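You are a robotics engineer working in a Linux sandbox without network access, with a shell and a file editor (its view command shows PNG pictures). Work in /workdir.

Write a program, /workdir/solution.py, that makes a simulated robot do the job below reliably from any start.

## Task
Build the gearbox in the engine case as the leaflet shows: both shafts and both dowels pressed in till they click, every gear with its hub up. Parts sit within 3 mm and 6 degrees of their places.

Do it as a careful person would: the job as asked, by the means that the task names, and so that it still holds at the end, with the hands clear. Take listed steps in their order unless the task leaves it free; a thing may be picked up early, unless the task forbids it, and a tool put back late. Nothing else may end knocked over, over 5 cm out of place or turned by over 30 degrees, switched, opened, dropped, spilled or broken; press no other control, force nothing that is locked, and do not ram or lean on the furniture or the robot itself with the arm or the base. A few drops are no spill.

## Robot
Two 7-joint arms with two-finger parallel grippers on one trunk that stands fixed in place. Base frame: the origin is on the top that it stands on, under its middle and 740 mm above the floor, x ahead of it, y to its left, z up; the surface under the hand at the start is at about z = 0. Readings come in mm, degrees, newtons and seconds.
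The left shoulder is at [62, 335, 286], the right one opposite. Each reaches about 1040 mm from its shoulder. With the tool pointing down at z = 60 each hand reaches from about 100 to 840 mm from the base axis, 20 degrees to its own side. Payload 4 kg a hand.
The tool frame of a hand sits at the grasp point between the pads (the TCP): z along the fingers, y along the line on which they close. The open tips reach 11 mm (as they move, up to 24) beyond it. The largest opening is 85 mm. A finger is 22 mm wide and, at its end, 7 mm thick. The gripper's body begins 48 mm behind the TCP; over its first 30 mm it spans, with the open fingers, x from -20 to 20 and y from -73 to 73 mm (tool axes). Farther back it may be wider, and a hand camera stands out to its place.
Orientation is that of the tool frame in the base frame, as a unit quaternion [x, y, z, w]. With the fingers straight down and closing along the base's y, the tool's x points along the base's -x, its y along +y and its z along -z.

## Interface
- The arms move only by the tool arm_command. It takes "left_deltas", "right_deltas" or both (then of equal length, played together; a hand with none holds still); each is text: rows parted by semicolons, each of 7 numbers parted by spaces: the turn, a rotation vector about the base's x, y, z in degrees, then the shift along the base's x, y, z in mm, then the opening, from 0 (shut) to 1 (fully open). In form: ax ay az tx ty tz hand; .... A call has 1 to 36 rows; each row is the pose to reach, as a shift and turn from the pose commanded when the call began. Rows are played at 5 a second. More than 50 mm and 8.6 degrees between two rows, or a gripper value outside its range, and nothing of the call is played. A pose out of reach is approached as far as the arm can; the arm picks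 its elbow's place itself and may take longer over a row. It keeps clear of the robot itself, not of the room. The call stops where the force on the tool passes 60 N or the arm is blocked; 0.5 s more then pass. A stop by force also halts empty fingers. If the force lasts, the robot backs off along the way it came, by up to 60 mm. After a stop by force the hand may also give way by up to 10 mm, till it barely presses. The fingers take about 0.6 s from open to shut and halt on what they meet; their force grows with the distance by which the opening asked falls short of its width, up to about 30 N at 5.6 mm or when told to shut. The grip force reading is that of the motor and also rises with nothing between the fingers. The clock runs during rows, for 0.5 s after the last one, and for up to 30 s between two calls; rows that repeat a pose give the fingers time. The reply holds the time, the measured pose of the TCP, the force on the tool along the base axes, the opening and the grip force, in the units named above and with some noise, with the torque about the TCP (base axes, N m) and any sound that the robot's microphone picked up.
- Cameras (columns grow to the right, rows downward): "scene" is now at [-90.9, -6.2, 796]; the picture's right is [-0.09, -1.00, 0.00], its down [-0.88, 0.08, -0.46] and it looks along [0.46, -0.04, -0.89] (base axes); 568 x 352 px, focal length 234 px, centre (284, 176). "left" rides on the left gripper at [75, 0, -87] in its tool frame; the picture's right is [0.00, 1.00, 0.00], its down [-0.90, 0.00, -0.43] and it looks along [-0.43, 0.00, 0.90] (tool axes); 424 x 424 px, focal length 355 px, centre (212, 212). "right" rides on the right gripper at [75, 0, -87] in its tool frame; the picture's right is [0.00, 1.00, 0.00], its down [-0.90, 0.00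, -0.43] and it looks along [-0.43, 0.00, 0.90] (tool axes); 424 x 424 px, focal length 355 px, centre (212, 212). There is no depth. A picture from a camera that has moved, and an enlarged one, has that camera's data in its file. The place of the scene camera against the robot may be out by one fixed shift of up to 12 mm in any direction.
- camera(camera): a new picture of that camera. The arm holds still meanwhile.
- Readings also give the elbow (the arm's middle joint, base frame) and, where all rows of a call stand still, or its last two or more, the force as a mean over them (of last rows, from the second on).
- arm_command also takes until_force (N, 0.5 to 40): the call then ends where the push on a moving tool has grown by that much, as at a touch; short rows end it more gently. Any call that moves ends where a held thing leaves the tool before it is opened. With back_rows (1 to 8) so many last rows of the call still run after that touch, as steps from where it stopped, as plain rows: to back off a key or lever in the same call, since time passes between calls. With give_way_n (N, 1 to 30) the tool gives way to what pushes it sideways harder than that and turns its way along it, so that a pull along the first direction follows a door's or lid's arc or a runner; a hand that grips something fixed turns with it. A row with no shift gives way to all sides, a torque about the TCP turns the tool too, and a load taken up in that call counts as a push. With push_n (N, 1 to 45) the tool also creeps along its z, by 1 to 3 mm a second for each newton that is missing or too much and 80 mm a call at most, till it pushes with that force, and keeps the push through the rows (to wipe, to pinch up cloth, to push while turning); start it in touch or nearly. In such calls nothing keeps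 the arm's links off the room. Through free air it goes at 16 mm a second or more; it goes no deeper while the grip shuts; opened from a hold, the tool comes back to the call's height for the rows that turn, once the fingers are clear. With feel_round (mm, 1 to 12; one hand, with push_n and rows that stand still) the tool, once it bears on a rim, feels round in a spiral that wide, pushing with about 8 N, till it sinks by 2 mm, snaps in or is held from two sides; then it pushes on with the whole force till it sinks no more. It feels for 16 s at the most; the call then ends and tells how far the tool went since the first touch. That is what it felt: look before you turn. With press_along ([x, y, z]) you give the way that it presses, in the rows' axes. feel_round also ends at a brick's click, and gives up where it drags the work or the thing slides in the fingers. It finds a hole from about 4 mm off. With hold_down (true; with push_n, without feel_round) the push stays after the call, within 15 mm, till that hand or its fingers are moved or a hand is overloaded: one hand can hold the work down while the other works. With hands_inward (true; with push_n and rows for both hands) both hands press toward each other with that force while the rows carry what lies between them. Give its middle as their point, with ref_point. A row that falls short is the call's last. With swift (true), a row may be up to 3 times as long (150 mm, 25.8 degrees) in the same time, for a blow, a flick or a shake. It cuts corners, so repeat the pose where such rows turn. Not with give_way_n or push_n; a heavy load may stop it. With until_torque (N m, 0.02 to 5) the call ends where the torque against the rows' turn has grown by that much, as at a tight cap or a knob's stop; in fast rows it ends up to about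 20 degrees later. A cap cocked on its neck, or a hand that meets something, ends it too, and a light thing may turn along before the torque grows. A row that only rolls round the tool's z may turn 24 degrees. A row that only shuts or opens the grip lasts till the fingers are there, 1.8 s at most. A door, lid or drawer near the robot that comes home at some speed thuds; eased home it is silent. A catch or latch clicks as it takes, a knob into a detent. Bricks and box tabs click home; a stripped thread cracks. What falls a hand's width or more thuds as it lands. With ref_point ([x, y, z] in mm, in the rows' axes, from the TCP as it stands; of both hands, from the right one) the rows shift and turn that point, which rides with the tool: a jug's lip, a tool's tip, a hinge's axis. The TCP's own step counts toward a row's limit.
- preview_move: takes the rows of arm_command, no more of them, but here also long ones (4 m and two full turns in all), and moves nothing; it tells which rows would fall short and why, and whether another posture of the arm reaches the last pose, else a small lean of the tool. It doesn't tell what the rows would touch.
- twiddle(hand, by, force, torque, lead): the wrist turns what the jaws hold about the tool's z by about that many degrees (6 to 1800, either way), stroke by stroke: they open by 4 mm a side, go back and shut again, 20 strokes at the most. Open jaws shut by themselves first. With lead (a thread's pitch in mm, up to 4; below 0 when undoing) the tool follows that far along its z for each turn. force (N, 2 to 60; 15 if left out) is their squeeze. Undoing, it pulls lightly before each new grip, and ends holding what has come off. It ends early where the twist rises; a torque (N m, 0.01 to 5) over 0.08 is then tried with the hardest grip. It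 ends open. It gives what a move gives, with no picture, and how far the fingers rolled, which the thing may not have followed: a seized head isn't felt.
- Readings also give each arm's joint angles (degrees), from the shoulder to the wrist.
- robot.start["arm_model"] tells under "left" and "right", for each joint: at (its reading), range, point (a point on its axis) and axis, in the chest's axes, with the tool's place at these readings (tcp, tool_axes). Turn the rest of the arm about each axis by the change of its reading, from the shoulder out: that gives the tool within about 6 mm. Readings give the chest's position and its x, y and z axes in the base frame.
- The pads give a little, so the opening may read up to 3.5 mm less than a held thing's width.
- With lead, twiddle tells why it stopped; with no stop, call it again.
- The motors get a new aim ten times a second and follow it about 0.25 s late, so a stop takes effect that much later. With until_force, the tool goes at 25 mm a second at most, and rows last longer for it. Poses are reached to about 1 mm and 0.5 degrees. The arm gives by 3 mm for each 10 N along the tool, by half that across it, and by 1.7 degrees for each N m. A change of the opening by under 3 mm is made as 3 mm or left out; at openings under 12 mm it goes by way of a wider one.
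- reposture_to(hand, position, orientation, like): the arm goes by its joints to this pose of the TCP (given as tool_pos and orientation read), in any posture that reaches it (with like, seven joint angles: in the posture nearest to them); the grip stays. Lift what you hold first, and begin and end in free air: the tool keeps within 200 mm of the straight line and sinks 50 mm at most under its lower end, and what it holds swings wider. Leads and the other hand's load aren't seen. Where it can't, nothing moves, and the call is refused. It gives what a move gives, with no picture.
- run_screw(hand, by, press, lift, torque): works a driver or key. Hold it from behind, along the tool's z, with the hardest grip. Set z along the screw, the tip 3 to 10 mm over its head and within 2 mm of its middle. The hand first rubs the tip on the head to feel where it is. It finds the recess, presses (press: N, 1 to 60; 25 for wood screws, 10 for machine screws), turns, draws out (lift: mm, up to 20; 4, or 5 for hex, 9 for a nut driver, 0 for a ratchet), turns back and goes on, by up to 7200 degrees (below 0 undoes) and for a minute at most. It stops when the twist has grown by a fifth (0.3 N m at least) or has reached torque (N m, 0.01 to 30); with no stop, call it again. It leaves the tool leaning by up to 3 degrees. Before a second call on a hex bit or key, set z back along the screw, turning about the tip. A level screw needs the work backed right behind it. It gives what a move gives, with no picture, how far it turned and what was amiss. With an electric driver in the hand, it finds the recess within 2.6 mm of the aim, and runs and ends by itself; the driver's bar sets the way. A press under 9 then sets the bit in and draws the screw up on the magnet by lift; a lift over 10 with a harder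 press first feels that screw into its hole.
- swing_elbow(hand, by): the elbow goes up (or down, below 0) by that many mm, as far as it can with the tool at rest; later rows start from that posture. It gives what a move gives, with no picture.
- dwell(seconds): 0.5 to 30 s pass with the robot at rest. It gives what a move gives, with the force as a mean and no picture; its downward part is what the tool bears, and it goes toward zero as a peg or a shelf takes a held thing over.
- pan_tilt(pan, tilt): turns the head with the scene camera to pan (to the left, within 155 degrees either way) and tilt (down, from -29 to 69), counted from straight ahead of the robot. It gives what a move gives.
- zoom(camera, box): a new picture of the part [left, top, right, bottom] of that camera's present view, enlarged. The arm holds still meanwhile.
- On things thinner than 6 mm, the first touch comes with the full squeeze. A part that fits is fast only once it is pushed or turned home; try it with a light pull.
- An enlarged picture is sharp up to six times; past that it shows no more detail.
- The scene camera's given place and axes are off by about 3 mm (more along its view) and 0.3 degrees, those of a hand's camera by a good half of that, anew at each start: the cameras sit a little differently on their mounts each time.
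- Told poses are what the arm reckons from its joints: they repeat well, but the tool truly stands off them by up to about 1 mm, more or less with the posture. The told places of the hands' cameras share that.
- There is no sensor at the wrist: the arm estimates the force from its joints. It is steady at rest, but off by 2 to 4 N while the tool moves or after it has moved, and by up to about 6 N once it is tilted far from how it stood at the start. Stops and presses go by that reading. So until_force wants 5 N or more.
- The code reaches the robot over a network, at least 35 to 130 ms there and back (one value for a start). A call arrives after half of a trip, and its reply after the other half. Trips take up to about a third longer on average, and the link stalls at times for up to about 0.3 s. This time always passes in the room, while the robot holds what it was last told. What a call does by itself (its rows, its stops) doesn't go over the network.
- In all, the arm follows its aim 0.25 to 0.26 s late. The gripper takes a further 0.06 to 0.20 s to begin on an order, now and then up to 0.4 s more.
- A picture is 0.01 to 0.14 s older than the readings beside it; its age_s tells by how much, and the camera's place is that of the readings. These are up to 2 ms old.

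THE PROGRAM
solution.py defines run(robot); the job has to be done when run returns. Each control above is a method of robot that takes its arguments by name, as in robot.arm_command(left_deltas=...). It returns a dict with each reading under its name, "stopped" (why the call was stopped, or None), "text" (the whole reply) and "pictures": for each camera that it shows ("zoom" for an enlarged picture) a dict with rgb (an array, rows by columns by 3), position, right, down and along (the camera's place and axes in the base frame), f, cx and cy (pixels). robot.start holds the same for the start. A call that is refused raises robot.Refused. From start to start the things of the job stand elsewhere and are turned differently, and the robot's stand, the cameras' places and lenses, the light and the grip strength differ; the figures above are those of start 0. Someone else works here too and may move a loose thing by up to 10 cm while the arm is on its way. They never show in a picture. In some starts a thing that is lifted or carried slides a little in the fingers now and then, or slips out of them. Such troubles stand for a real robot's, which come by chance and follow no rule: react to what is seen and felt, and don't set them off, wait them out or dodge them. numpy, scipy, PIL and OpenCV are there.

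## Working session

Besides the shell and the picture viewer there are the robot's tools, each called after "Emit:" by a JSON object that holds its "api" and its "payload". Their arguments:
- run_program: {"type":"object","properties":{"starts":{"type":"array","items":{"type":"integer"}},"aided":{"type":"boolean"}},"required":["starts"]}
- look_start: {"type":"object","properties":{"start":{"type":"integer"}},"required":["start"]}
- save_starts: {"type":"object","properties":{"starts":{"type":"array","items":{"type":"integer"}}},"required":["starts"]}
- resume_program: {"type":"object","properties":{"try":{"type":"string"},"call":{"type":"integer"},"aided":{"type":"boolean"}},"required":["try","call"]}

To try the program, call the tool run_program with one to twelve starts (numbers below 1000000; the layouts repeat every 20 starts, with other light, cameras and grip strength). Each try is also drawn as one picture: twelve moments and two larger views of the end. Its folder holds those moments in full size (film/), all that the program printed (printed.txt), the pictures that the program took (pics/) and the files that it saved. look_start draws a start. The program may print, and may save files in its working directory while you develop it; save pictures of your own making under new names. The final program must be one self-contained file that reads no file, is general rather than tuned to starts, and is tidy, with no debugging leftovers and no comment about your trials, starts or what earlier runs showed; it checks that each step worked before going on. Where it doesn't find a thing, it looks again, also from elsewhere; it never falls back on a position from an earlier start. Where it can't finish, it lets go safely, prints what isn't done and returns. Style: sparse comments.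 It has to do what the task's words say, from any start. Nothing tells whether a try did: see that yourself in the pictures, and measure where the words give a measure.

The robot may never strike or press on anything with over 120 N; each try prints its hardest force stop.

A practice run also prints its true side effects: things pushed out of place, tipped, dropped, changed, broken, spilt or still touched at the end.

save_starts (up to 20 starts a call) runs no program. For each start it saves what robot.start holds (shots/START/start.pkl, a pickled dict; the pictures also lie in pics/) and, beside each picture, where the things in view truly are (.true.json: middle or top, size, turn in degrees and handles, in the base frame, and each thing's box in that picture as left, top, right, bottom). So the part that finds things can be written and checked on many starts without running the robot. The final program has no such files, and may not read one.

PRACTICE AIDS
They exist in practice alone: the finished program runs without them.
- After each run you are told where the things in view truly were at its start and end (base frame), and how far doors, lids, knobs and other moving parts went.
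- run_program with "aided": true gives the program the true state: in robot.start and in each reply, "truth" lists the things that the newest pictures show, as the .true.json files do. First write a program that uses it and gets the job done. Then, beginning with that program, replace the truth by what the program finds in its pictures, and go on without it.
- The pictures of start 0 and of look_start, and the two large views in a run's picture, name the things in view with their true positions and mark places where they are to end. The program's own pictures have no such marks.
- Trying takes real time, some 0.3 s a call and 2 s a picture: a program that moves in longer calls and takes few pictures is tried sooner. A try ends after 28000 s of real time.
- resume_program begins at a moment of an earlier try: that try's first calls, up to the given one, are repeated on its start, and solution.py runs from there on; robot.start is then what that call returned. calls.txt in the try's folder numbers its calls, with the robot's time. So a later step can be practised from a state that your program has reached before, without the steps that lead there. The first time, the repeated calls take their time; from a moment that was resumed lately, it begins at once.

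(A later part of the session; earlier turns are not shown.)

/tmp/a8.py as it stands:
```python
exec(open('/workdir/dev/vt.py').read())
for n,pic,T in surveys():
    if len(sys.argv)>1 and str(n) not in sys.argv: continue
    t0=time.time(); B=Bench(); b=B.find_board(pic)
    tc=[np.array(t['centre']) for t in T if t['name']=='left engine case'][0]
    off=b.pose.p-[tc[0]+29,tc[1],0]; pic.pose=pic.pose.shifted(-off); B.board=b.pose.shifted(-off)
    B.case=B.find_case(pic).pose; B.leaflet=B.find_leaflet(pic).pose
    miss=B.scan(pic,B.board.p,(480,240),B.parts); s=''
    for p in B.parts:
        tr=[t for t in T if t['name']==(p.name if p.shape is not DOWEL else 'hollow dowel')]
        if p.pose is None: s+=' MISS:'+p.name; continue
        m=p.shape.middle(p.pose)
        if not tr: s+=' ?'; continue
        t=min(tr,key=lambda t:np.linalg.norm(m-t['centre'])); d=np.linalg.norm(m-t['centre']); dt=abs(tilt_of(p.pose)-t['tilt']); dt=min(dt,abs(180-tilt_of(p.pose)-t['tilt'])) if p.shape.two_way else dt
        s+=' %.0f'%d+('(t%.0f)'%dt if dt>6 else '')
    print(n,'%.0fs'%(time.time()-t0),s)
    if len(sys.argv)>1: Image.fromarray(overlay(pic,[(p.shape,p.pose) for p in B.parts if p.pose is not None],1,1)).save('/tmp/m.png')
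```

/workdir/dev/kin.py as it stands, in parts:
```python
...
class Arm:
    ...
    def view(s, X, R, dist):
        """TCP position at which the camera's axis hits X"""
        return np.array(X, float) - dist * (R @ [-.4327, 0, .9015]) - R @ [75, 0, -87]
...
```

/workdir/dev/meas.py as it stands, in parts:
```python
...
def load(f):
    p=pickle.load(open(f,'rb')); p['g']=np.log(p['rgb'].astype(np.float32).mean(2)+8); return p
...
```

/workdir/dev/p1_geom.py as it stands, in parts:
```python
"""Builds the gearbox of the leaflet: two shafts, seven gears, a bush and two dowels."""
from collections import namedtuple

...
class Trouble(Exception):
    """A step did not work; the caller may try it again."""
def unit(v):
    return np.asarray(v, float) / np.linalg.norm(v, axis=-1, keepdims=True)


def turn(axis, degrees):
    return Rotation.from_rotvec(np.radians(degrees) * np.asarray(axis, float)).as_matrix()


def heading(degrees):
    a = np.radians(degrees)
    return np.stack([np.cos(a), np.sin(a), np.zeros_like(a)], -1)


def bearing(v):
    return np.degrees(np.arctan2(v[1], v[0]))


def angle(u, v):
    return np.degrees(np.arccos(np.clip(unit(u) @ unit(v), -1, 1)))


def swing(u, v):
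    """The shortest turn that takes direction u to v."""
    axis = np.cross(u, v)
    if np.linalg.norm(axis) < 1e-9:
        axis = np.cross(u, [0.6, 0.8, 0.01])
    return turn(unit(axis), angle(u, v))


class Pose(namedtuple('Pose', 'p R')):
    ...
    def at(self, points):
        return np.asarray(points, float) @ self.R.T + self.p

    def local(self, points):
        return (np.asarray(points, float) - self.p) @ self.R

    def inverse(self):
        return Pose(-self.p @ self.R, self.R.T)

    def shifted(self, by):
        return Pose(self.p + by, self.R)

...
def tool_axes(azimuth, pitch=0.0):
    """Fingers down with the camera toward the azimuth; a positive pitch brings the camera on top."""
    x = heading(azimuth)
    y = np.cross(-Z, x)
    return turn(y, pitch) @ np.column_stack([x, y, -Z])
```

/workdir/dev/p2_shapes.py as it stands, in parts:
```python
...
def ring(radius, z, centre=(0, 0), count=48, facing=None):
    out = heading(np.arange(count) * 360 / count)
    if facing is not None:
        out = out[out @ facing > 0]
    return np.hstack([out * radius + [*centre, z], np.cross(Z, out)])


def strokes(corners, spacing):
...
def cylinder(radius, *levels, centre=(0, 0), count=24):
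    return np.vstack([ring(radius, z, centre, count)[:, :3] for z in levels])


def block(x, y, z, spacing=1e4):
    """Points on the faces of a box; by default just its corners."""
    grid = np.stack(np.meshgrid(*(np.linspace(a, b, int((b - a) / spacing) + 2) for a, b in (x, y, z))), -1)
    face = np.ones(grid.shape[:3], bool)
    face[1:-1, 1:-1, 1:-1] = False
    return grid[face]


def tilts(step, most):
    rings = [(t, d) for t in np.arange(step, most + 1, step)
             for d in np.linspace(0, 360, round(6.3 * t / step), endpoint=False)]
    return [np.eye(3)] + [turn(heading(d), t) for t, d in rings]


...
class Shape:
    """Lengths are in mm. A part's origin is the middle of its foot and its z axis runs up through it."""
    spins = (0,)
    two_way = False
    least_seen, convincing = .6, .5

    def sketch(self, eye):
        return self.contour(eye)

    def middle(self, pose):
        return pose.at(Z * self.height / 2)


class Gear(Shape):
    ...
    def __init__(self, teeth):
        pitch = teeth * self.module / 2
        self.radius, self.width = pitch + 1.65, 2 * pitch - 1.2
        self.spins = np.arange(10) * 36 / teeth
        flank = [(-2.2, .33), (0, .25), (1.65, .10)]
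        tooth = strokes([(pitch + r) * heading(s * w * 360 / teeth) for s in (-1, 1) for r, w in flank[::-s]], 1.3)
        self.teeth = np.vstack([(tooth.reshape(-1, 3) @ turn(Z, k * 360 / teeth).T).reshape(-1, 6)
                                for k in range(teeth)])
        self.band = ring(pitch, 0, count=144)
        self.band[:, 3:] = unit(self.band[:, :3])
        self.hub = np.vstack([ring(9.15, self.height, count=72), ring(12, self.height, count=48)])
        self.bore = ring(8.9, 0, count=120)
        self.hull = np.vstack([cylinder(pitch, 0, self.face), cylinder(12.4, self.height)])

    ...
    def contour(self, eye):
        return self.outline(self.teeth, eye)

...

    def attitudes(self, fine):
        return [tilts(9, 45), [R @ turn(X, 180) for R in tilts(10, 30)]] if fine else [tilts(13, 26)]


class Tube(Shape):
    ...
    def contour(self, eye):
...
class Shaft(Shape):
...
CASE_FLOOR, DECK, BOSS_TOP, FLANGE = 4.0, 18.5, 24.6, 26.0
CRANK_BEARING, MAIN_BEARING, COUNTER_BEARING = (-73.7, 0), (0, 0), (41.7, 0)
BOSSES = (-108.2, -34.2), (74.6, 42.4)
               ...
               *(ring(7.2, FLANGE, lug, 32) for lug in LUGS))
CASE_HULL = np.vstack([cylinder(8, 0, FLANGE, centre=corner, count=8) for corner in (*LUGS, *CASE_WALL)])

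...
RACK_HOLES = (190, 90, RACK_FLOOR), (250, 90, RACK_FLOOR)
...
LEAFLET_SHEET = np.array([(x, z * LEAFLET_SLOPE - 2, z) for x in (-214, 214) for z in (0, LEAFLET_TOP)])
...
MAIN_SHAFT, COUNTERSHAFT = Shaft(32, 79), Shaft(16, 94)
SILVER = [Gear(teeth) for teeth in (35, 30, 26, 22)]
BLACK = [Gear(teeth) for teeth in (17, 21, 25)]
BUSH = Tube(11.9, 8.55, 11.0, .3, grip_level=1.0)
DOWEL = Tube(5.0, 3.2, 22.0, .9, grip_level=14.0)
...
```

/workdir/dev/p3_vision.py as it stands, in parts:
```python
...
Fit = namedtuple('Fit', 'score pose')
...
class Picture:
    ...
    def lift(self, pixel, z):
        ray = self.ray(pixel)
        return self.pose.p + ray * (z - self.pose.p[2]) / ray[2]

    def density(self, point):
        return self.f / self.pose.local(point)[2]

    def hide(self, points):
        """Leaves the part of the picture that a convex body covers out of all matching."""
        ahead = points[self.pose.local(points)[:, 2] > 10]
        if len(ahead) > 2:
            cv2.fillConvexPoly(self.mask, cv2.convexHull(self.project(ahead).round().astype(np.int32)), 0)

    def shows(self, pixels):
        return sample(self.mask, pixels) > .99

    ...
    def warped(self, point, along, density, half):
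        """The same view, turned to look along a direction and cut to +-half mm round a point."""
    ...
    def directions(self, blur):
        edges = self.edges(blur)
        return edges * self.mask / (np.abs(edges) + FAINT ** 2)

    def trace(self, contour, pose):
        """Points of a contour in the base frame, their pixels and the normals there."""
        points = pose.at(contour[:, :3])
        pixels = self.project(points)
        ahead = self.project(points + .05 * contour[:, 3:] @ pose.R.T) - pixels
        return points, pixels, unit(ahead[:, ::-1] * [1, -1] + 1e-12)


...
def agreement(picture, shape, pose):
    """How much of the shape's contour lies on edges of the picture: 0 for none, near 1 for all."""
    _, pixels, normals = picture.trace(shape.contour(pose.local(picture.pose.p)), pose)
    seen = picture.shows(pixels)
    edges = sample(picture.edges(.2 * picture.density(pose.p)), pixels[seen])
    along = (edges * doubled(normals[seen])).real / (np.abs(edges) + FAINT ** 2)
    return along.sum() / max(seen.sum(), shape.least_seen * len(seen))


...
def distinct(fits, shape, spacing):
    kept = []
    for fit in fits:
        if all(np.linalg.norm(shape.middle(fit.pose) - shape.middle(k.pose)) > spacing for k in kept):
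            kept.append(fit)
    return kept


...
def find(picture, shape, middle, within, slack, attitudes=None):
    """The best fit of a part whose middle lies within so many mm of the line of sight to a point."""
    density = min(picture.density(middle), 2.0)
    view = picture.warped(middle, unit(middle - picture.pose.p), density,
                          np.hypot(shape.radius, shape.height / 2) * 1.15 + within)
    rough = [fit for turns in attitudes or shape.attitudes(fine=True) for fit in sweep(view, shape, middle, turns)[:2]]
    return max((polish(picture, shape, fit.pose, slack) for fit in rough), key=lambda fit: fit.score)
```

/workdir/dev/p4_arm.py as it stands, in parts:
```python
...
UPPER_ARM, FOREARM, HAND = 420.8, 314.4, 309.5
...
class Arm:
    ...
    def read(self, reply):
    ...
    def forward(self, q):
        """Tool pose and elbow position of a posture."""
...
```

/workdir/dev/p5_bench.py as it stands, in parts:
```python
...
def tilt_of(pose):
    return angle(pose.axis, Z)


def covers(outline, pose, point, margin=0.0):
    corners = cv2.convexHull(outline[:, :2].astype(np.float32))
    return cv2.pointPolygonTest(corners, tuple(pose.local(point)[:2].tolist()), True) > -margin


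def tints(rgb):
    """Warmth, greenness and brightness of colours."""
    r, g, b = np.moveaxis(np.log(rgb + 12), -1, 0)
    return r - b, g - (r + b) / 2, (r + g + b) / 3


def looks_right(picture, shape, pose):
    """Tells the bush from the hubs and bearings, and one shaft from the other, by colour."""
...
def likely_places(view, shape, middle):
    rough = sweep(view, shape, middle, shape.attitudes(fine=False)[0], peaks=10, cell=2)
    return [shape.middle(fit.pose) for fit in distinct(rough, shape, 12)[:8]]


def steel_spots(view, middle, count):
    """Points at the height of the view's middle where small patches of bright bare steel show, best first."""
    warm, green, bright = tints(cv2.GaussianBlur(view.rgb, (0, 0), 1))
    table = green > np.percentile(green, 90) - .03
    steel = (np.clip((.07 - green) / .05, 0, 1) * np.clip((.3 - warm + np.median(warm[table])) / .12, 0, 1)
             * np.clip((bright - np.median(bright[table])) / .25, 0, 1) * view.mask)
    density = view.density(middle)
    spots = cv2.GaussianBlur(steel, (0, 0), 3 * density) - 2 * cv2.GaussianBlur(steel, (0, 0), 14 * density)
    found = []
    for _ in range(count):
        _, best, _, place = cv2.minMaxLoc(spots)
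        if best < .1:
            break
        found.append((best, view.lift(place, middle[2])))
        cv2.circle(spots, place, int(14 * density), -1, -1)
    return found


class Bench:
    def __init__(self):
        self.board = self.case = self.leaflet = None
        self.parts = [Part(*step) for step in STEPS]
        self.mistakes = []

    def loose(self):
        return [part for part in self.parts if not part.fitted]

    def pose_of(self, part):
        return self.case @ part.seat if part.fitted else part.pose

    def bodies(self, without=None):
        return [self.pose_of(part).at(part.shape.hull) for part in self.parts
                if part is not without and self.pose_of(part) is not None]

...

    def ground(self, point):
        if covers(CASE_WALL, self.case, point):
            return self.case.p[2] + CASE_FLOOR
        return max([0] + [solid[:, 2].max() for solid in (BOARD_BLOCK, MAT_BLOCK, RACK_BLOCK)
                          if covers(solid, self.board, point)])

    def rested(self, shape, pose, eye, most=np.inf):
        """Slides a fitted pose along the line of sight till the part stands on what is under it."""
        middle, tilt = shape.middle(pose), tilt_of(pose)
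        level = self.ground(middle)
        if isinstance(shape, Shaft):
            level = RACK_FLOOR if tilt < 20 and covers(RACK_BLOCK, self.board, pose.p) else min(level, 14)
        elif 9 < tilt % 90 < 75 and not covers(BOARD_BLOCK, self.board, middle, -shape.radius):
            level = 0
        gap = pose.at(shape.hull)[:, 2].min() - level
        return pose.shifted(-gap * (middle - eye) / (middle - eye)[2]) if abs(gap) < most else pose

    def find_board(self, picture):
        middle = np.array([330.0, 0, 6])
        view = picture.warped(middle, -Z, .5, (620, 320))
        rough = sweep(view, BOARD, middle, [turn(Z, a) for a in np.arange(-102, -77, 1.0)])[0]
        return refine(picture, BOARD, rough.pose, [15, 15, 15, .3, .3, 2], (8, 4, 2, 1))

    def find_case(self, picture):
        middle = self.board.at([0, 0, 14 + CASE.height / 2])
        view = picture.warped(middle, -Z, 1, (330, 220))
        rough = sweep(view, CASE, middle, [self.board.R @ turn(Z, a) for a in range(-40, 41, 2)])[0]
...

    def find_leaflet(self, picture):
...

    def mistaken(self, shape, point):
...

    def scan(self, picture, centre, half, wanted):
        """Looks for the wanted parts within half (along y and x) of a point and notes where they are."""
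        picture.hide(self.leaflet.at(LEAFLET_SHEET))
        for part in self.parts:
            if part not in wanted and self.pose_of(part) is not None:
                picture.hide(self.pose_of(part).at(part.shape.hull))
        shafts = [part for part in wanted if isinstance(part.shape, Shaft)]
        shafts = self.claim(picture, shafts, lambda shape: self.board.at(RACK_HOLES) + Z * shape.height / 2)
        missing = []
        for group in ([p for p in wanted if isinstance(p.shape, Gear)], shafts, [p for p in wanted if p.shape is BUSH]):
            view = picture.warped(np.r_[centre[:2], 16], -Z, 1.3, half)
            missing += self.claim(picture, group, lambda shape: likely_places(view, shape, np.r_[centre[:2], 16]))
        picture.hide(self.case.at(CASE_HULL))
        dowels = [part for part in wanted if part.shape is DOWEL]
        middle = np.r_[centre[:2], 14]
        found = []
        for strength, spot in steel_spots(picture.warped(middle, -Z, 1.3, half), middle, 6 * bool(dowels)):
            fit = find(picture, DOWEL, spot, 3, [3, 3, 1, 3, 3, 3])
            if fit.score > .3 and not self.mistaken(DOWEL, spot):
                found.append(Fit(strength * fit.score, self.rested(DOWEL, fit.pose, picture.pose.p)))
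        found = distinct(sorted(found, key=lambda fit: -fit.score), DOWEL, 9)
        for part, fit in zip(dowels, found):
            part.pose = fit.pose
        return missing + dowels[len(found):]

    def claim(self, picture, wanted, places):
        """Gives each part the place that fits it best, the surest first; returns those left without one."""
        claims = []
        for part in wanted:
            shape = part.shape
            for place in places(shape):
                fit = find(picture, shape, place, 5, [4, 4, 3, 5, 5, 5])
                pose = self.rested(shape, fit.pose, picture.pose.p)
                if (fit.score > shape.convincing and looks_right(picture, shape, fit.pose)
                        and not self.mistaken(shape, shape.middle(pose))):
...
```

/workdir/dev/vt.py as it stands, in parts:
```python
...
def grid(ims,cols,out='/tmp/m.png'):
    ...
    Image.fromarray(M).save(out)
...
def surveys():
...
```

```bash
cd /workdir; python3 - <<'E'
s=open('/workdir/dev/p5_bench.py').read()
a=s.index("    def scan(")
s=s[:a]+'''    def scan(self, picture, centre, half, wanted):
        """Looks for the wanted parts within half (along y and x) of a point; returns those that it misses."""
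        middle = np.r_[centre[:2], 16]
        missing = list(wanted)

        def claim(part, places, least, attitudes=None):
            best = Fit(least, None)
            for place in places:
                fit = find(picture, part.shape, place, 5, [4, 4, 3, 5, 5, 5], attitudes)
                pose = self.rested(part.shape, fit.pose, picture.pose.p)
                if (fit.score > best.score and looks_right(picture, part.shape, fit.pose)
                        and not self.mistaken(part.shape, part.shape.middle(pose))):
                    best = Fit(fit.score, pose)
                if best.score > .7:
                    break
            if best.pose:
                part.pose = best.pose
                missing.remove(part)
                picture.hide(best.pose.at(part.shape.hull * [1.15, 1.15, 1]))

        for part in [part for part in missing if isinstance(part.shape, Shaft)]:
            claim(part, self.board.at(RACK_HOLES) + Z * Shaft.height / 2, .45, [[np.eye(3)]])
        for body in [self.leaflet.at(LEAFLET_SHEET), *map(self.case.at, CASE_POSTS), *self.bodies(without=wanted)]:
            picture.hide(body)
        for group, least in ((SILVER + BLACK, .66), (SILVER + BLACK, .5), ([BUSH, MAIN_SHAFT, COUNTERSHAFT], .62)):
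            for part in [part for shape in group for part in missing if part.shape is shape]:
                claim(part, likely_places(picture.warped(middle, -Z, 1.3, half), part.shape, middle), least)
        picture.hide(self.case.at(CASE_HULL))
        spots = steel_spots(picture.warped(middle, -Z, 1.3, half), middle)
        for part in [part for part in missing if part.shape is DOWEL]:
            while spots and part in missing:
                claim(part, [spots.pop(0)], .4)
        return missing
'''
s=s.replace('''    def bodies(self, without=None):
        return [self.pose_of(part).at(part.shape.hull) for part in self.parts
                if part is not without and self.pose_of(part) is not None]''','''    def bodies(self, without=()):
        return [self.pose_of(part).at(part.shape.hull) for part in self.parts
                if part not in without and self.pose_of(part)]''')
s=s.replace("def steel_spots(view, middle, count):","def steel_spots(view, middle):").replace("range(count):\n        _, best","range(8):\n        _, best").replace("found.append((best, view.lift(place, middle[2])))","found.append(view.lift(place, middle[2]))")
s=s.replace("distinct(rough, shape, 12)[:8]","distinct(rough, shape, 12)[:6]")
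open('/workdir/dev/p5_bench.py','w').write(s)
s=open('/workdir/dev/p2_shapes.py').read()
s=s.replace("CASE_HULL =","CASE_POSTS = [cylinder(31.5, CASE_FLOOR, DECK, centre=CRANK_BEARING),\n              *(cylinder(19, CASE_FLOOR, DECK, centre=place) for place in (MAIN_BEARING, COUNTER_BEARING)),\n              *(cylinder(10, CASE_FLOOR, BOSS_TOP, centre=boss) for boss in BOSSES)]\nCASE_HULL =")
s=s.replace("    least_seen, convincing = .6, .5\n","    least_seen = .6\n")
s=s.replace("ring(12, self.height, count=48)])","ring(12, self.height, count=4 * teeth)])")
s=s.replace('''    def middle(self, pose):''','''    def trust(self, eye):
        return 1.0

    def middle(self, pose):''')
s=s.replace('''    def attitudes(self, fine):
        return [tilts(9, 45), [R''','''    def trust(self, eye):
        """The flat side has no edge of its own that the hub side lacks, so it has to fit clearly better."""
        return .85 if eye[2] < 0 else 1.0

    def attitudes(self, fine):
        return [tilts(9, 45), [R''')
open('/workdir/dev/p2_shapes.py','w').write(s)
s=open('/workdir/dev/p3_vision.py').read()
s=s.replace('''    _, pixels, normals = picture.trace(shape.contour(pose.local(picture.pose.p)), pose)
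    seen = picture.shows(pixels)''','''    eye = pose.local(picture.pose.p)
    _, pixels, normals = picture.trace(shape.contour(eye), pose)
    seen = picture.shows(pixels)''').replace("return along.sum() / max(","return shape.trust(eye) * along.sum() / max(")
open('/workdir/dev/p3_vision.py','w').write(s)
E
python3 /tmp/a8.py
```

```text
20 6s  1 2 1 1 0 1 1 0 1 2 3 0
21 5s  1 1 1 1 1 15 1 1 1 1 1 0
22 7s  1 2 1 2 1 0 2 1 1 1 4 4
23 10s  1 1 0 1 0 0 MISS:middle black gear 0 1 0 1 MISS:second dowel
24 6s  2 3 3 3 1 2 3 2 1 3 1 8
25 7s  1 1 1 1 1 1 MISS:middle black gear 2 1 1 4 1
26 9s  0 1 1 MISS:large silver gear MISS:small black gear 1 1 1 0 1 0 1
27 10s  1 1 1 1 1 1 MISS:middle black gear 1 1 16 1 3(t10)
28 8s  1 1 1 1 1 1 1 1 1 1 2 1
29 9s  0 1 1 1 0 0 0 1 5(t11) 1 3 0
30 9s  1 0 MISS:largest silver gear 1 1 1 1 1 1 1 1 0
```

```bash
cd /workdir; cat > /tmp/a10.py <<'E'
exec(open('/workdir/dev/vt.py').read())
want={21:['small silver gear'],23:['middle black gear','hollow dowel'],25:['middle black gear'],26:['large silver gear','small black gear'],27:['middle black gear','bronze bush'],29:['large black gear'],30:['largest silver gear'],24:['hollow dowel']}
ims=[]
for n,pic,T in surveys():
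    B=Bench(); b=B.find_board(pic)
    tc=[np.array(t['centre']) for t in T if t['name']=='left engine case'][0]
    off=b.pose.p-[tc[0]+29,tc[1],0]; pic.pose=pic.pose.shifted(-off); B.board=b.pose.shifted(-off)
    for t in T:
        if t['name'] in want.get(n,()):
            print(n,t['name'],B.board.local(t['centre']),t['tilt'],t['centre'])
            v=pic.warped(np.array(t['centre']),-Z,2.4,50); ims.append((255*(v.rgb/255)**.7).astype(np.uint8))
grid(ims,5)
E
python3 /tmp/a10.py
```

```text
21 small silver gear [-123.68  125.21   20.67] 0 [475.0, 84.0, 20.0]
23 middle black gear [317.08 -94.81  19.66] 0 [205.0, -357.0, 20.0]
23 hollow dowel [-149.02   63.92   17.15] 90 [364.0, 109.0, 17.0]
23 hollow dowel [116.95 129.07  16.82] 90 [429.0, -157.0, 17.0]
24 hollow dowel [-157.89  -40.85   15.94] 90 [310.0, 118.0, 17.0]
24 hollow dowel [-217.8   149.87    3.93] 90 [501.0, 177.0, 5.0]
25 middle black gear [ 330.56 -139.13   15.24] 32 [162.0, -321.0, 16.0]
26 small black gear [-28.18 138.95  15.16] 36 [439.0, 88.0, 15.0]
26 large silver gear [-376.9  -100.42    7.15] 0 [200.0, 437.0, 8.0]
27 middle black gear [ 266.88 -125.46   18.7 ] 0 [175.0, -357.0, 20.0]
27 bronze bush [348.2   77.41  16.69] 0 [378.0, -438.0, 18.0]
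29 large black gear [  -3.97 -166.01    7.73] 0 [184.0, -36.0, 8.0]
30 largest silver gear [-306.55 -154.92   13.9 ] 13 [194.0, 416.0, 14.0]
```

View /tmp/m.png

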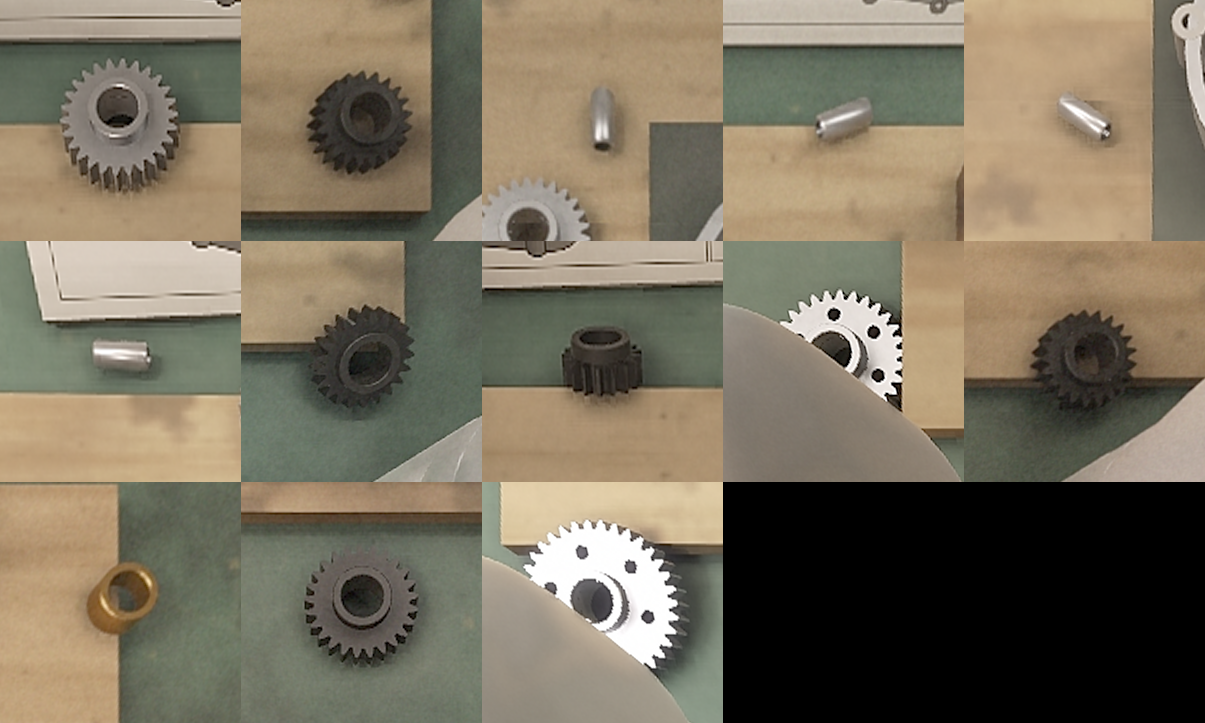

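```bash
cd /workdir; python3 - <<'E'
s=open('/workdir/dev/p5_bench.py').read()
a=s.index("def steel_spots("); b=s.index("class Bench:")
s=s[:a]+'''def peaks_of(field, view, middle, least, apart):
    """Points at the height of the view's middle where a field over the view is high, highest first."""
    found = []
    while len(found) < 8 and field.max() > least:
        place = cv2.minMaxLoc(field)[3]
        found.append(view.lift(place, middle[2]))
        cv2.circle(field, place, int(apart * view.density(middle)), -1, -1)
    return found


def busy_spots(view, middle):
    """Where edges run in all directions, as they do on a gear."""
    edges = view.directions(.7)
    every, real, imag = (cv2.GaussianBlur(field, (0, 0), 8 * view.density(middle))
                         for field in (np.abs(edges), edges.real.copy(), edges.imag.copy()))
    return peaks_of(every - np.hypot(real, imag), view, middle, .15, 35)


def steel_spots(view, middle):
    """Where small patches of bright bare steel show."""
    warm, green, bright = tints(cv2.GaussianBlur(view.rgb, (0, 0), 1))
    table = green > np.percentile(green, 90) - .03
    steel = (np.clip((.07 - green) / .05, 0, 1) * np.clip((.33 - warm + np.median(warm[table])) / .12, 0, 1)
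             * np.clip((bright - np.median(bright[table]) + .1) / .25, 0, 1) * view.mask)
    near, far = (cv2.GaussianBlur(steel, (0, 0), size * view.density(middle)) for size in (3, 14))
    return peaks_of(near - 2 * far, view, middle, .1, 14)


'''+s[b:]
s=s.replace("def claim(part, places, least, attitudes=None):","def claim(part, places, least, within=5, attitudes=None):").replace("place, 5, [4, 4, 3, 5, 5, 5], attitudes)","place, within, [4, 4, 3, 5, 5, 5], attitudes)").replace(".45, [[np.eye(3)]])",".45, attitudes=[[np.eye(3)]])")
a=s.index("        for group, least in ((SILVER")
s=s[:a]+'''        for part in [part for shape in (*SILVER, *BLACK, BUSH, MAIN_SHAFT, COUNTERSHAFT)
                     for part in missing if part.shape is shape]:
            claim(part, likely_places(overview(), part.shape, middle), .66)
        for part in [part for part in missing if part.shape is not DOWEL]:
            claim(part, busy_spots(overview(), middle), .5, within=22)
        picture.hide(self.case.at(CASE_HULL))
        spots = steel_spots(overview(), middle)
        for part in [part for part in missing if part.shape is DOWEL]:
            while spots and part in missing:
                claim(part, [spots.pop(0)], .35)
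        self.suspects = busy_spots(overview(), middle) if missing else []
        return missing
'''
s=s.replace("        def claim(part,","        def overview():\n            return picture.warped(middle, -Z, 1.3, half)\n\n        def claim(part,")
s=s.replace("        self.mistakes = []\n","        self.mistakes, self.suspects = [], []\n")
s=s.replace("def ground(self, point):","def ground(self, point, margin=0.0):").replace("if covers(solid, self.board, point)])","if covers(solid, self.board, point, margin)])").replace("level = self.ground(middle)","level = self.ground(middle, shape.radius / 2)")
open('/workdir/dev/p5_bench.py','w').write(s)
E
sed -i "s|    print(n,'%.0fs'%(time.time()-t0),s)|    print(n,'%.0fs'%(time.time()-t0),s,*[x[:2].round() for x in B.suspects])|" /tmp/a8.py; python3 /tmp/a8.py
```

```text
20 7s  1 2 1 1 0 1 1 0 1 2 0 3
21 6s  1 1 1 1 1 0 1 1 1 1 0 1
22 8s  1 2 1 2 1 0 2 1 1 1 4 4
23 12s  1 1 0 1 0 0 0 0 1 0 1 MISS:second dowel [ 382. -209.] [305. 429.] [322. 301.] [154. 235.] [ 172. -385.] [ 236. -380.] [ 422. -387.] [ 396. -322.]
24 7s  2 3 3 3 1 2 3 2 1 3 1 8
25 8s  1 1 1 1 1 1 1 2 1 1 4 1
26 11s  0 1 1 MISS:large silver gear MISS:small black gear 1 1 1 0 1 1 0 [439.  90.] [215. 417.] [ 384. -108.] [307. 529.] [ 395. -218.] [ 203. -282.] [422. 142.] [373. 540.]
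27 14s  1 1 1 1 1 1 1 1 1 1 3(t10) 1
28 10s  1 1 1 1 412(t50) 1 1 1 1 1 2 1
29 12s  0 1 1 1 0 0 0 1 4(t9) 1 3 0
30 10s  1 0 MISS:largest silver gear 1 1 1 1 1 1 1 1 0 [204. 378.] [171. 388.] [195. 418.] [438. -57.] [492. 548.] [352. 578.] [419. 590.] [ 445. -169.]
```

```bash
cd /workdir; cat > dev/p6_plan.py <<'E'


# ---------------------------------------------------------------- room to move

MARGINS = 1, 4, 12
HAND_BODY = np.vstack([block((-21, 21), (-40, 40), (-80, -47), 5), cylinder(33, -82, count=32),
                       cylinder(44, *range(-82, -180, -8), count=40), cylinder(50, *range(-180, -350, -12), count=32),
                       block((-55, -30), (-22, 22), (-130, -78), 8), block((45, 101), (-17, 17), (-123, -77), 8),
                       block((30, 83), (-46, 46), (-173, -122), 10)])


def tip_depth(opening):
    return np.sqrt(57.1 ** 2 - (opening / 2 - 4.9) ** 2) - 32.5


@lru_cache(None)
def hand_points(opening):
    """Points on the hand in the tool frame: those of the pads, and all the others."""
    half, tip = opening / 2, tip_depth(opening)
    pad = block((-11, 11), (half, half + 7), (tip - 38, tip), 3)
    links = strokes([(0, half + 8, tip - 6), (0, half + 12, tip - 14), (0, half + 13, tip - 38),
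                     (0, half + 32, tip - 52), (0, max(half + 32, 62), -66), (0, 68, -100)], 4)[:, :3]
    links = np.vstack([links + x * X * (1 + (links[:, 2:] < tip - 38) * .4) for x in (-11, -5, 0, 5, 11)])
    return np.vstack([pad, pad * [1, -1, 1]]), np.vstack([links, links * [1, -1, 1], HAND_BODY])


class Space:
    """The heights of all that one arm has to keep clear of, on a grid of 1 mm."""
    corner, size = np.array([-100, -800]), np.array([950, 1600])

    def __init__(self, bench, arm, idle_arm, without=()):
        self.bench, self.arm = bench, arm
        board, case = bench.board, bench.case
        solids = [board.at(solid) for solid in (BOARD_BLOCK, MAT_BLOCK, RACK_BLOCK)] + bench.bodies(without)
        solids += [case.at(np.c_[CASE_WALL, np.full(len(CASE_WALL), CASE_FLOOR)]), *map(case.at, CASE_POSTS)]
        solids += [case.at(cylinder(7.3, FLANGE, centre=lug)) for lug in LUGS]
        solids += [case.at(np.vstack([cylinder(3.4, FLANGE, centre=end) for end in ends]))
                   for ends in zip(CASE_WALL, CASE_WALL[1:])]
        solids += [bench.leaflet.at(block((-212, 212), (z * LEAFLET_SLOPE - 2, 195), (0, z + 3)))
                   for z in range(0, LEAFLET_TOP, 3)]
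        for side in (-1, 1):
            # Past the ends of the board, where the parts give out, there may be rags and a wall.
            edge = max([370] + [side * board.local(part.pose.p)[0] for part in bench.parts if part.pose]) + 45
            solids += [board.at(block((edge + z / 1.5, 900), (-500, 600), (0, z)) * [side, 1, 1]) for z in range(0, 151, 10)]
            solids += [board.at(block((690, 900), (-500, 600), (0, 2000)) * [side, 1, 1])]
        solids += [cylinder(62, 350, centre=arm.shoulder[:2]), cylinder(70, 900, centre=(0, 0))]
        solids += [np.vstack([cylinder(110, 900, centre=p[:2]) for p in (idle_arm.shoulder, idle_arm.pose.p)])]
        heights = np.zeros(self.size[::-1], np.float32)
        for solid in sorted(solids, key=lambda points: points[:, 2].max()):
            cells = (solid[:, :2] - self.corner).round().astype(np.int32)
            cv2.fillConvexPoly(heights, cv2.convexHull(cells), float(solid[:, 2].max()))
        self.heights = {margin: cv2.dilate(heights, np.ones((2 * margin + 1,) * 2, np.uint8)) for margin in MARGINS}

    def under(self, points, margin):
        i, j = np.clip((points[:, :2] - self.corner).round().astype(int), 0, self.size - 1).T
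        return self.heights[margin][j, i]

    def gap(self, pose, opening, margin, load=np.zeros((0, 3))):
        """How far the hand could sink before it comes within the margin of something."""
        pads, rest = hand_points(round(opening))
        near, far = pose.at(np.vstack([pads, load])), pose.at(rest)
        return min((near[:, 2] - self.under(near, margin)).min(), (far[:, 2] - self.under(far, margin)).min() - margin)

    def squeeze(self, pose, opening):
        """A cost that grows as the room round the hand gets tight."""
        return sum(cost for margin, cost in ((4, 4.0), (12, 1.5)) if self.gap(pose, opening, margin) < -2.5)

    def under_shelf(self, q):
        tool, elbow = self.arm.forward(q)
        forearm = np.linspace(tool.p - HAND * tool.axis, elbow, 8)
        return not ((forearm[:, 0] > self.bench.board.p[0] + 35) & (forearm[:, 2] > 580)).any()

    def posture(self, pose):
        q = self.arm.posture(pose)
        return q if q is not None and self.under_shelf(q) else None

    def lifted(self, pose, opening, gap, load=np.zeros((0, 3))):
        return pose.shifted(Z * max(gap - self.gap(pose, opening, 4, load), 0))

    def route(self, goal, load):
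        """A pose above the hand and postures from there to above the goal, all with room to spare."""
        arm = self.arm
        home = Pose(np.array([330.0, 150 * arm.sign, 240]), tool_axes(-30 * arm.sign))
        for stops in ([arm.aim, goal], [arm.aim, home, goal]):
            for floor in range(60, 281, 20):
                poses = [stop.shifted(Z * max(floor - stop.p[2], 0)) for stop in stops]
                postures = [self.posture(pose) for pose in poses]
                if any(q is None for q in postures):
                    continue
                legs = [np.linspace(a, b, int(np.abs(b - a).max() / 2.5) + 2) for a, b in zip(postures, postures[1:])]
                if all(self.under_shelf(q) and self.gap(arm.forward(q)[0], arm.opening_now(), 12, load) > 12
                       for q in np.vstack(legs)):
                    return poses, postures
        raise Trouble(f'no free way for the {arm.side} arm')

    def flat_spots(self, count=4):
        """Bare places on the board or the table, handy for the arm, to set a part down."""
        spots = []
        for x in range(-400, 401, 20):
            for y in range(-200, 201, 20):
                point = self.bench.board.at([x, y, 0])
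                point[2] = self.bench.ground(point)
                tops = self.under(point + np.vstack([cylinder(r, 0) for r in range(0, 101, 20)]), 12).reshape(6, -1)
                room = np.argmax(np.r_[(np.abs(tops - point[2]) > 2.5).any(1), True])
                q = self.arm.posture(Pose(point + 25 * Z, tool_axes(bearing(point - self.arm.shoulder))))
                if room > 2 and q is not None:
                    cost = strain(q) - 2 * room + np.linalg.norm(point - self.bench.case.p) / 60 + 3 * (point[2] == 0)
                    spots.append((cost, len(spots), point))
        kept = []
        for _, _, point in sorted(spots):
            if all(np.linalg.norm(point - other) > 50 for other in kept):
                kept.append(point)
        return kept[:count]


# ---------------------------------------------------------------- choosing how to hold and to set down

Grasp = namedtuple('Grasp', 'cost arm pose width opening purpose')
Release = namedtuple('Release', 'cost pose opening')


def strain(q):
    """A cost for postures near the limits of the elbow, the wrist and its roll."""
    return max(q[3] - 134, 0) * .4 + max(45 - q[3], 0) * .15 + max(abs(q[5]) - 95, 0) * .2 + max(abs(q[6]) - 140, 0) * .1


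def grips(shape, pose, purpose):
    """Tool poses that close on the part, each with the width and a cost."""
    upright, flat = tilt_of(pose) < 4, 60 < tilt_of(pose) < 120
    if purpose == 'lay':
        pitches = (70, 90, 110)
    elif flat:
        pitches = (35, 45, 55) if purpose == 'stand' or isinstance(shape, Shaft) else ()
    else:
        pitches = (0, 10) if shape is DOWEL else (0, 10, 20, 30, 40)
    ends = [(pose.p, pose.axis)] if shape.two_way or flat or pose.axis[2] > 0 else []
    if shape.two_way and (flat or pose.axis[2] < 0):
        ends = ends[:flat] + [(pose.at(Z * shape.height), -pose.axis)]
    for foot, axis in ends:
        frame = Pose(foot, np.eye(3) if upright else swing(Z, axis) @ turn(Z, bearing(axis)))
        for pitch in pitches:
            along, across = 22 * np.sin(np.radians(pitch)), 22 * np.cos(np.radians(pitch))
            corner = -11 * max(1 - pitch / 35, .3)
            if flat:
                corner = min(corner, shape.width / 2 - .9 - across) if pitch < 60 else shape.width / 2 - .9 - max(across, 0)
            low = 1.5 if flat and shape.two_way else shape.grip_level
            for side in (1, -1) if pitch else (1,):
                for spin in np.arange(-15, 16, 15) + 90 - 90 * side if flat else range(0, 360, 15):
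                    R = tool_axes(spin, side * pitch)
                    tips = side * (corner + across / 2) * heading(spin) + (low + along / 2) * Z
                    cost = .12 * abs(pitch - (0 if not flat else 90 if purpose == 'lay' else 45))
                    yield frame @ Pose(tips - tip_depth(shape.width) * R[:, 2], R), shape.width, cost
    if purpose == 'lay' and shape is DOWEL:
        for side in (-90, 90):
            for pitch in (0, -15, 15):
                R = tool_axes(bearing(pose.axis) + side, pitch)
                tips = shape.middle(pose) + Z * (11 * np.sin(np.radians(abs(pitch))) - 4.1)
                yield Pose(tips - tip_depth(shape.height) * R[:, 2], R), shape.height, 3 + .1 * abs(pitch)


def footing(shape, hold, purpose):
    """The point on which a held part is to stand and its upward direction, in the tool frame."""
    if purpose == 'lay':
        up = unit(hold.axis * hold.axis[2] - Z)
        return shape.middle(hold) - shape.width / 2 * up, up
    if shape.two_way and hold.axis[2] > 0:
        return hold.at(Z * shape.height), -hold.axis
    return hold.p, hold.axis


def poses_over(point, foot, up):
    level = swing(up, Z)
    level = turn(Z, 90 - bearing(level[:, 1])) @ level
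    return [Pose(point - R @ foot, R) for R in (turn(Z, a) @ level for a in range(0, 360, 15))]


def releases(space, part, hold, width, purpose, spots=()):
    """The ways in which the arm can bring a held part to its seat or to a free spot, each with its posture."""
    case = space.bench.case
    foot, up = footing(part.shape, hold, purpose)
    slides = purpose == 'fit' and not part.pressed_in
    rise = part.entry - part.seat.p[2] if purpose == 'fit' else 0
    spare = rise - 20 if slides else max(rise - 6, 0)
    found = []
    for rank, point in enumerate([case.at(part.seat.p)] if purpose == 'fit' else spots):
        for pose in poses_over(point, foot, up):
            if space.posture(pose.shifted(Z * (rise + 20))) is None:
                continue
            for opening in (width + 12, width + 6):
                short = max(.4 - min(space.gap(pose, w, 1) for w in (width, opening)), 0)
                short = short + 2 if short and slides else short
                low = pose.shifted(Z * short)
                q = space.posture(low)
                if short <= spare + .8 and q is not None:
                    cost = strain(q) + space.squeeze(low, opening) + short * (.04 if slides else 1) + rank
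                    found.append((Release(cost + (opening < width + 12), low, opening), q))
                    break
    return found


def best_release(options, q_now):
    return min((release._replace(cost=release.cost + np.abs(q - q_now).max() / 100) for release, q in options),
               key=lambda release: release.cost, default=None)


def best_grasp(spaces, part, active):
    """The best way to take a part: straight to its seat if it can be, else to set it down more handily."""
    shape = part.shape
    for purpose in ('fit', 'stand', 'lay'):
        if purpose == 'lay' and not 60 < tilt_of(part.pose) < 120:
            break
        found = []
        for space in spaces:
            arm, options = space.arm, {}
            spots = space.flat_spots() if purpose != 'fit' else ()
            for pose, width, cost in grips(shape, part.pose, purpose):
                q = space.posture(pose)
                if q is None or space.posture(pose.shifted(60 * Z - 20 * pose.axis)) is None:
                    continue
                for opening in (width + 14, width + 7):
                    short = max(.5 - min(space.gap(pose, width, 1), space.gap(pose, opening, 1),
                                         space.gap(pose.shifted(-20 * pose.axis), opening, 1)), 0)
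                    if short < 2:
                        break
                else:
                    continue
                pose = pose.shifted(Z * short)
                hold = pose.inverse() @ part.pose
                key = np.round(np.r_[footing(shape, hold, purpose)[1] * 8, width]).astype(int).tobytes()
                if key not in options:
                    options[key] = releases(space, part, hold, width, purpose, spots)
                release = best_release(options[key], q)
                if release:
                    cost += (release.cost + strain(q) + space.squeeze(pose, opening) + 2 * (opening < width + 14)
                             + 1.5 * short + 6 * abs(pose.R[2, 1]) + angle(pose.axis, -Z) / 40
                             + np.abs(q - arm.joints).max() / 80 + 1.5 * (arm is not active))
                    found.append(Grasp(cost, arm, pose, width, opening, purpose))
        if found:
            return min(found, key=lambda grasp: grasp.cost)
    raise Trouble(f'no way to take the {part.name}')
E
sed -i 's/^from collections import namedtuple/from collections import namedtuple\nfrom functools import lru_cache/' dev/p1_geom.py
cat > /tmp/a11.py <<'E'
exec(open('/workdir/dev/vt.py').read())
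class Fake:
    def __init__(s,n): s.start=pickle.load(open('/workdir/shots/%d/start.pkl'%n,'rb'))
for n,pic,T in surveys():
    if len(sys.argv)>1 and str(n) not in sys.argv: continue
    fn='/tmp/bench%d.pkl'%n
    B=Bench()
    try: B.board,B.case,B.leaflet,ps=pickle.load(open(fn,'rb'))
    except Exception:
        b=B.find_board(pic)
        tc=[np.array(t['centre']) for t in T if t['name']=='left engine case'][0]
        off=b.pose.p-[tc[0]+29,tc[1],0]; pic.pose=pic.pose.shifted(-off); B.board=b.pose.shifted(-off)
        B.case=B.find_case(pic).pose; B.leaflet=B.find_leaflet(pic).pose
        B.scan(pic,B.board.p,(450,240),B.parts); ps=[p.pose for p in B.parts]; pickle.dump((B.board,B.case,B.leaflet,ps),open(fn,'wb'))
    for p,q in zip(B.parts,ps): p.pose=q
    arms=[Arm(Fake(n%20),s) for s in('left','right')]
    for a in arms: a.pose=a.aim=Pose(np.array([290,440*a.sign,230.]),tool_axes(25*a.sign)); a.joints=a.posture(a.pose)
    t0=time.time(); s=''
    for p in B.parts:
        if p.pose is None: p.fitted=True; s+=' --'; continue
        sp=[Space(B,a,b,[p]) for a,b in (arms,arms[::-1])]
        try:
            g=best_grasp(sp,p,None); h=g.pose.inverse()@p.pose
            s+=' %s%s%.0f/%.0f'%(g.arm.side[0],g.purpose[0] if g.purpose!='fit' else '',angle(footing(p.shape,h,g.purpose)[1],-Z),g.cost)+'n'*int(g.opening<g.width+14)+'E'*(g.width==22)
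        except Trouble as e: s+=' NONE'+str(p.pose.p.round())
        p.fitted=True
    print(n,'%.0fs'%(time.time()-t0),s)
E
python3 /tmp/a11.py
```

```text
Traceback (most recent call last):
  File "/tmp/a11.py", line 23, in <module>
    g=best_grasp(sp,p,None); h=g.pose.inverse()@p.pose
  File "lib", line 949, in best_grasp
  File "lib", line 871, in grips
TypeError: slice indices must be integers or None or have an __index__ method
```

```bash
cd /workdir; python3 - <<'E'
s=open('/workdir/dev/p6_plan.py').read()
a=s.index("    ends = [(pose.p, pose.axis)] if"); b=s.index("        frame = Pose(foot")
s=s[:a]+'''    ends = [(pose.p, pose.axis), (pose.at(Z * shape.height), -pose.axis)][:1 + shape.two_way]
    for foot, axis in [end for end in ends if end[1][2] > -.5]:
'''+s[b:]
s=s.replace("upright, flat = tilt_of(pose) < 4, 60 < tilt_of(pose) < 120","upright, flat = abs(pose.axis[2]) > .9975, abs(pose.axis[2]) < .5")
s=s.replace("not 60 < tilt_of(part.pose) < 120","abs(part.pose.axis[2]) >= .5")
open('/workdir/dev/p6_plan.py','w').write(s)
E
wc -l dev/p*.py; python3 /tmp/a11.py
```

```text
   72 dev/p1_geom.py
  216 dev/p2_shapes.py
  176 dev/p3_vision.py
   99 dev/p4_arm.py
  170 dev/p5_bench.py
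  238 dev/p6_plan.py
  971 total
20 9s  r1/2 r1/4 l40/14 l1/7 r1/8 l1/7 r10/10 r1/5 r40/12 r12/7 NONE[492.  52.   5.] rl2/11E
21 8s  r0/2 r1/4 r0/6 l0/5 r0/6 l0/5 r40/10 l21/6 l0/3 r12/10 rl0/7 rl0/7
22 7s  r0/2 r10/4 l20/9 l10/8 l1/6 l1/4 r30/10 r1/5 l0/3 r33/10 ls45/10 rl0/9
23 6s  r0/2 r1/4 r0/6 l10/7 l0/7 l1/4 r40/10 l40/12 l0/5 NONE[ 271. -373.   13.] rs45/12 --
24 9s  r0/2 r1/2 l20/11 l1/7 l0/9 l0/7 r40/10 r10/5 l0/5 r31/11 ll0/9 ll1/14E
25 9s  r0/2 r11/4 r0/7 l1/5 r0/6 r1/5 NONE[ 167. -322.   10.] r40/13 l10/6 NONE[ 244. -381.    1.] rl0/8 rs55/11
26 6s  r0/2 r10/4 l40/12 -- -- l0/4 r30/10 r20/7 l0/4 r2/6 rs45/8 NONE[ 421. -173.   17.]
27 7s  r0/2 r0/4 r1/6 l1/6 r2/7 l1/5 r40/12 r1/4 l0/5 r10/5 rs55/11 ls45/10
28 8s  r0/2 r10/4 r20/10 l0/5 l1/4 l0/4 l10/6 l21/9 r0/3 r12/6 rl0/7 rs55/10
29 8s  r0/2 r1/4 r10/8 l1/5 l0/7 l0/4 r40/10 NONE[212. 295.   8.] r0/4 r3/4 rs45/7 ls45/8
30 7s  r0/2 r10/4 -- l0/5 r0/4 r0/4 l10/6 l40/11 r1/5 l3/5 ll0/6 rs45/15n
```

```bash
cd /workdir; sed -i 's/(0, 10, 20, 30, 40)$/(0, 10, 20, 30, 40, 50, 60)/' dev/p6_plan.py; cat >> /tmp/a11.py <<'E'
E
python3 - <<'E'
s=open('/tmp/a11.py').read()
s=s.replace("""s+=' NONE'+str(p.pose.p.round())""","""
            s+=' NONE'+str(p.pose.p.round())+str(p.pose.axis)
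            for sp_ in sp:
                G=[g for pu in ('fit','stand','lay') for g in grips(p.shape,p.pose,pu)]; ok=[g for g in G if sp_.posture(g[0]) is not None]
                s+=' [%d %d %s]'%(len(G),len(ok),np.sort([sp_.gap(g[0],g[1]+7,1) for g in ok])[-3:])""")
open('/tmp/a11.py','w').write(s)
E
python3 /tmp/a11.py 20 23 25 26 29
```

```text
20 9s  r1/2 r1/4 l40/14 l1/7 r1/8 l1/7 r10/10 r1/5 r50/11 r12/7 NONE[492.  52.   5.][ 0.73  0.69 -0.02] [78 70 [-2.87 -2.74 -2.74]] [78 39 [-3.57 -2.74 -2.74]] rl2/11E
23 7s  r0/2 r1/4 r0/6 l10/7 l0/7 l1/4 r40/10 l40/12 l0/5 NONE[ 271. -373.   13.][-0.03  0.06  1.  ] [768 238 [-885.64 -885.64 -885.64]] [768 206 [1.9 1.9 1.9]] rs45/12 --
25 9s  r0/2 r11/4 r0/7 l1/5 r0/6 r1/5 r60/22 r40/13 l10/6 NONE[ 244. -381.    1.][-0.02  0.04  1.  ] [768 246 [-897.86 -897.86 -897.86]] [768 178 [2.12 2.12 2.12]] rl0/8 rs55/11
26 7s  r0/2 r10/4 l40/12 -- -- l0/4 r30/10 r20/7 l0/4 r2/6 rs45/8 NONE[ 421. -173.   17.][ 0.07  1.   -0.01] [78 48 [-13.63 -13.63 -10.47]] [78 60 [-13.58 -13.55 -13.55]]
29 8s  r0/2 r1/4 r10/8 l1/5 l0/7 l0/4 r40/10 l50/13 r0/4 r3/4 rs45/7 ls45/8
```

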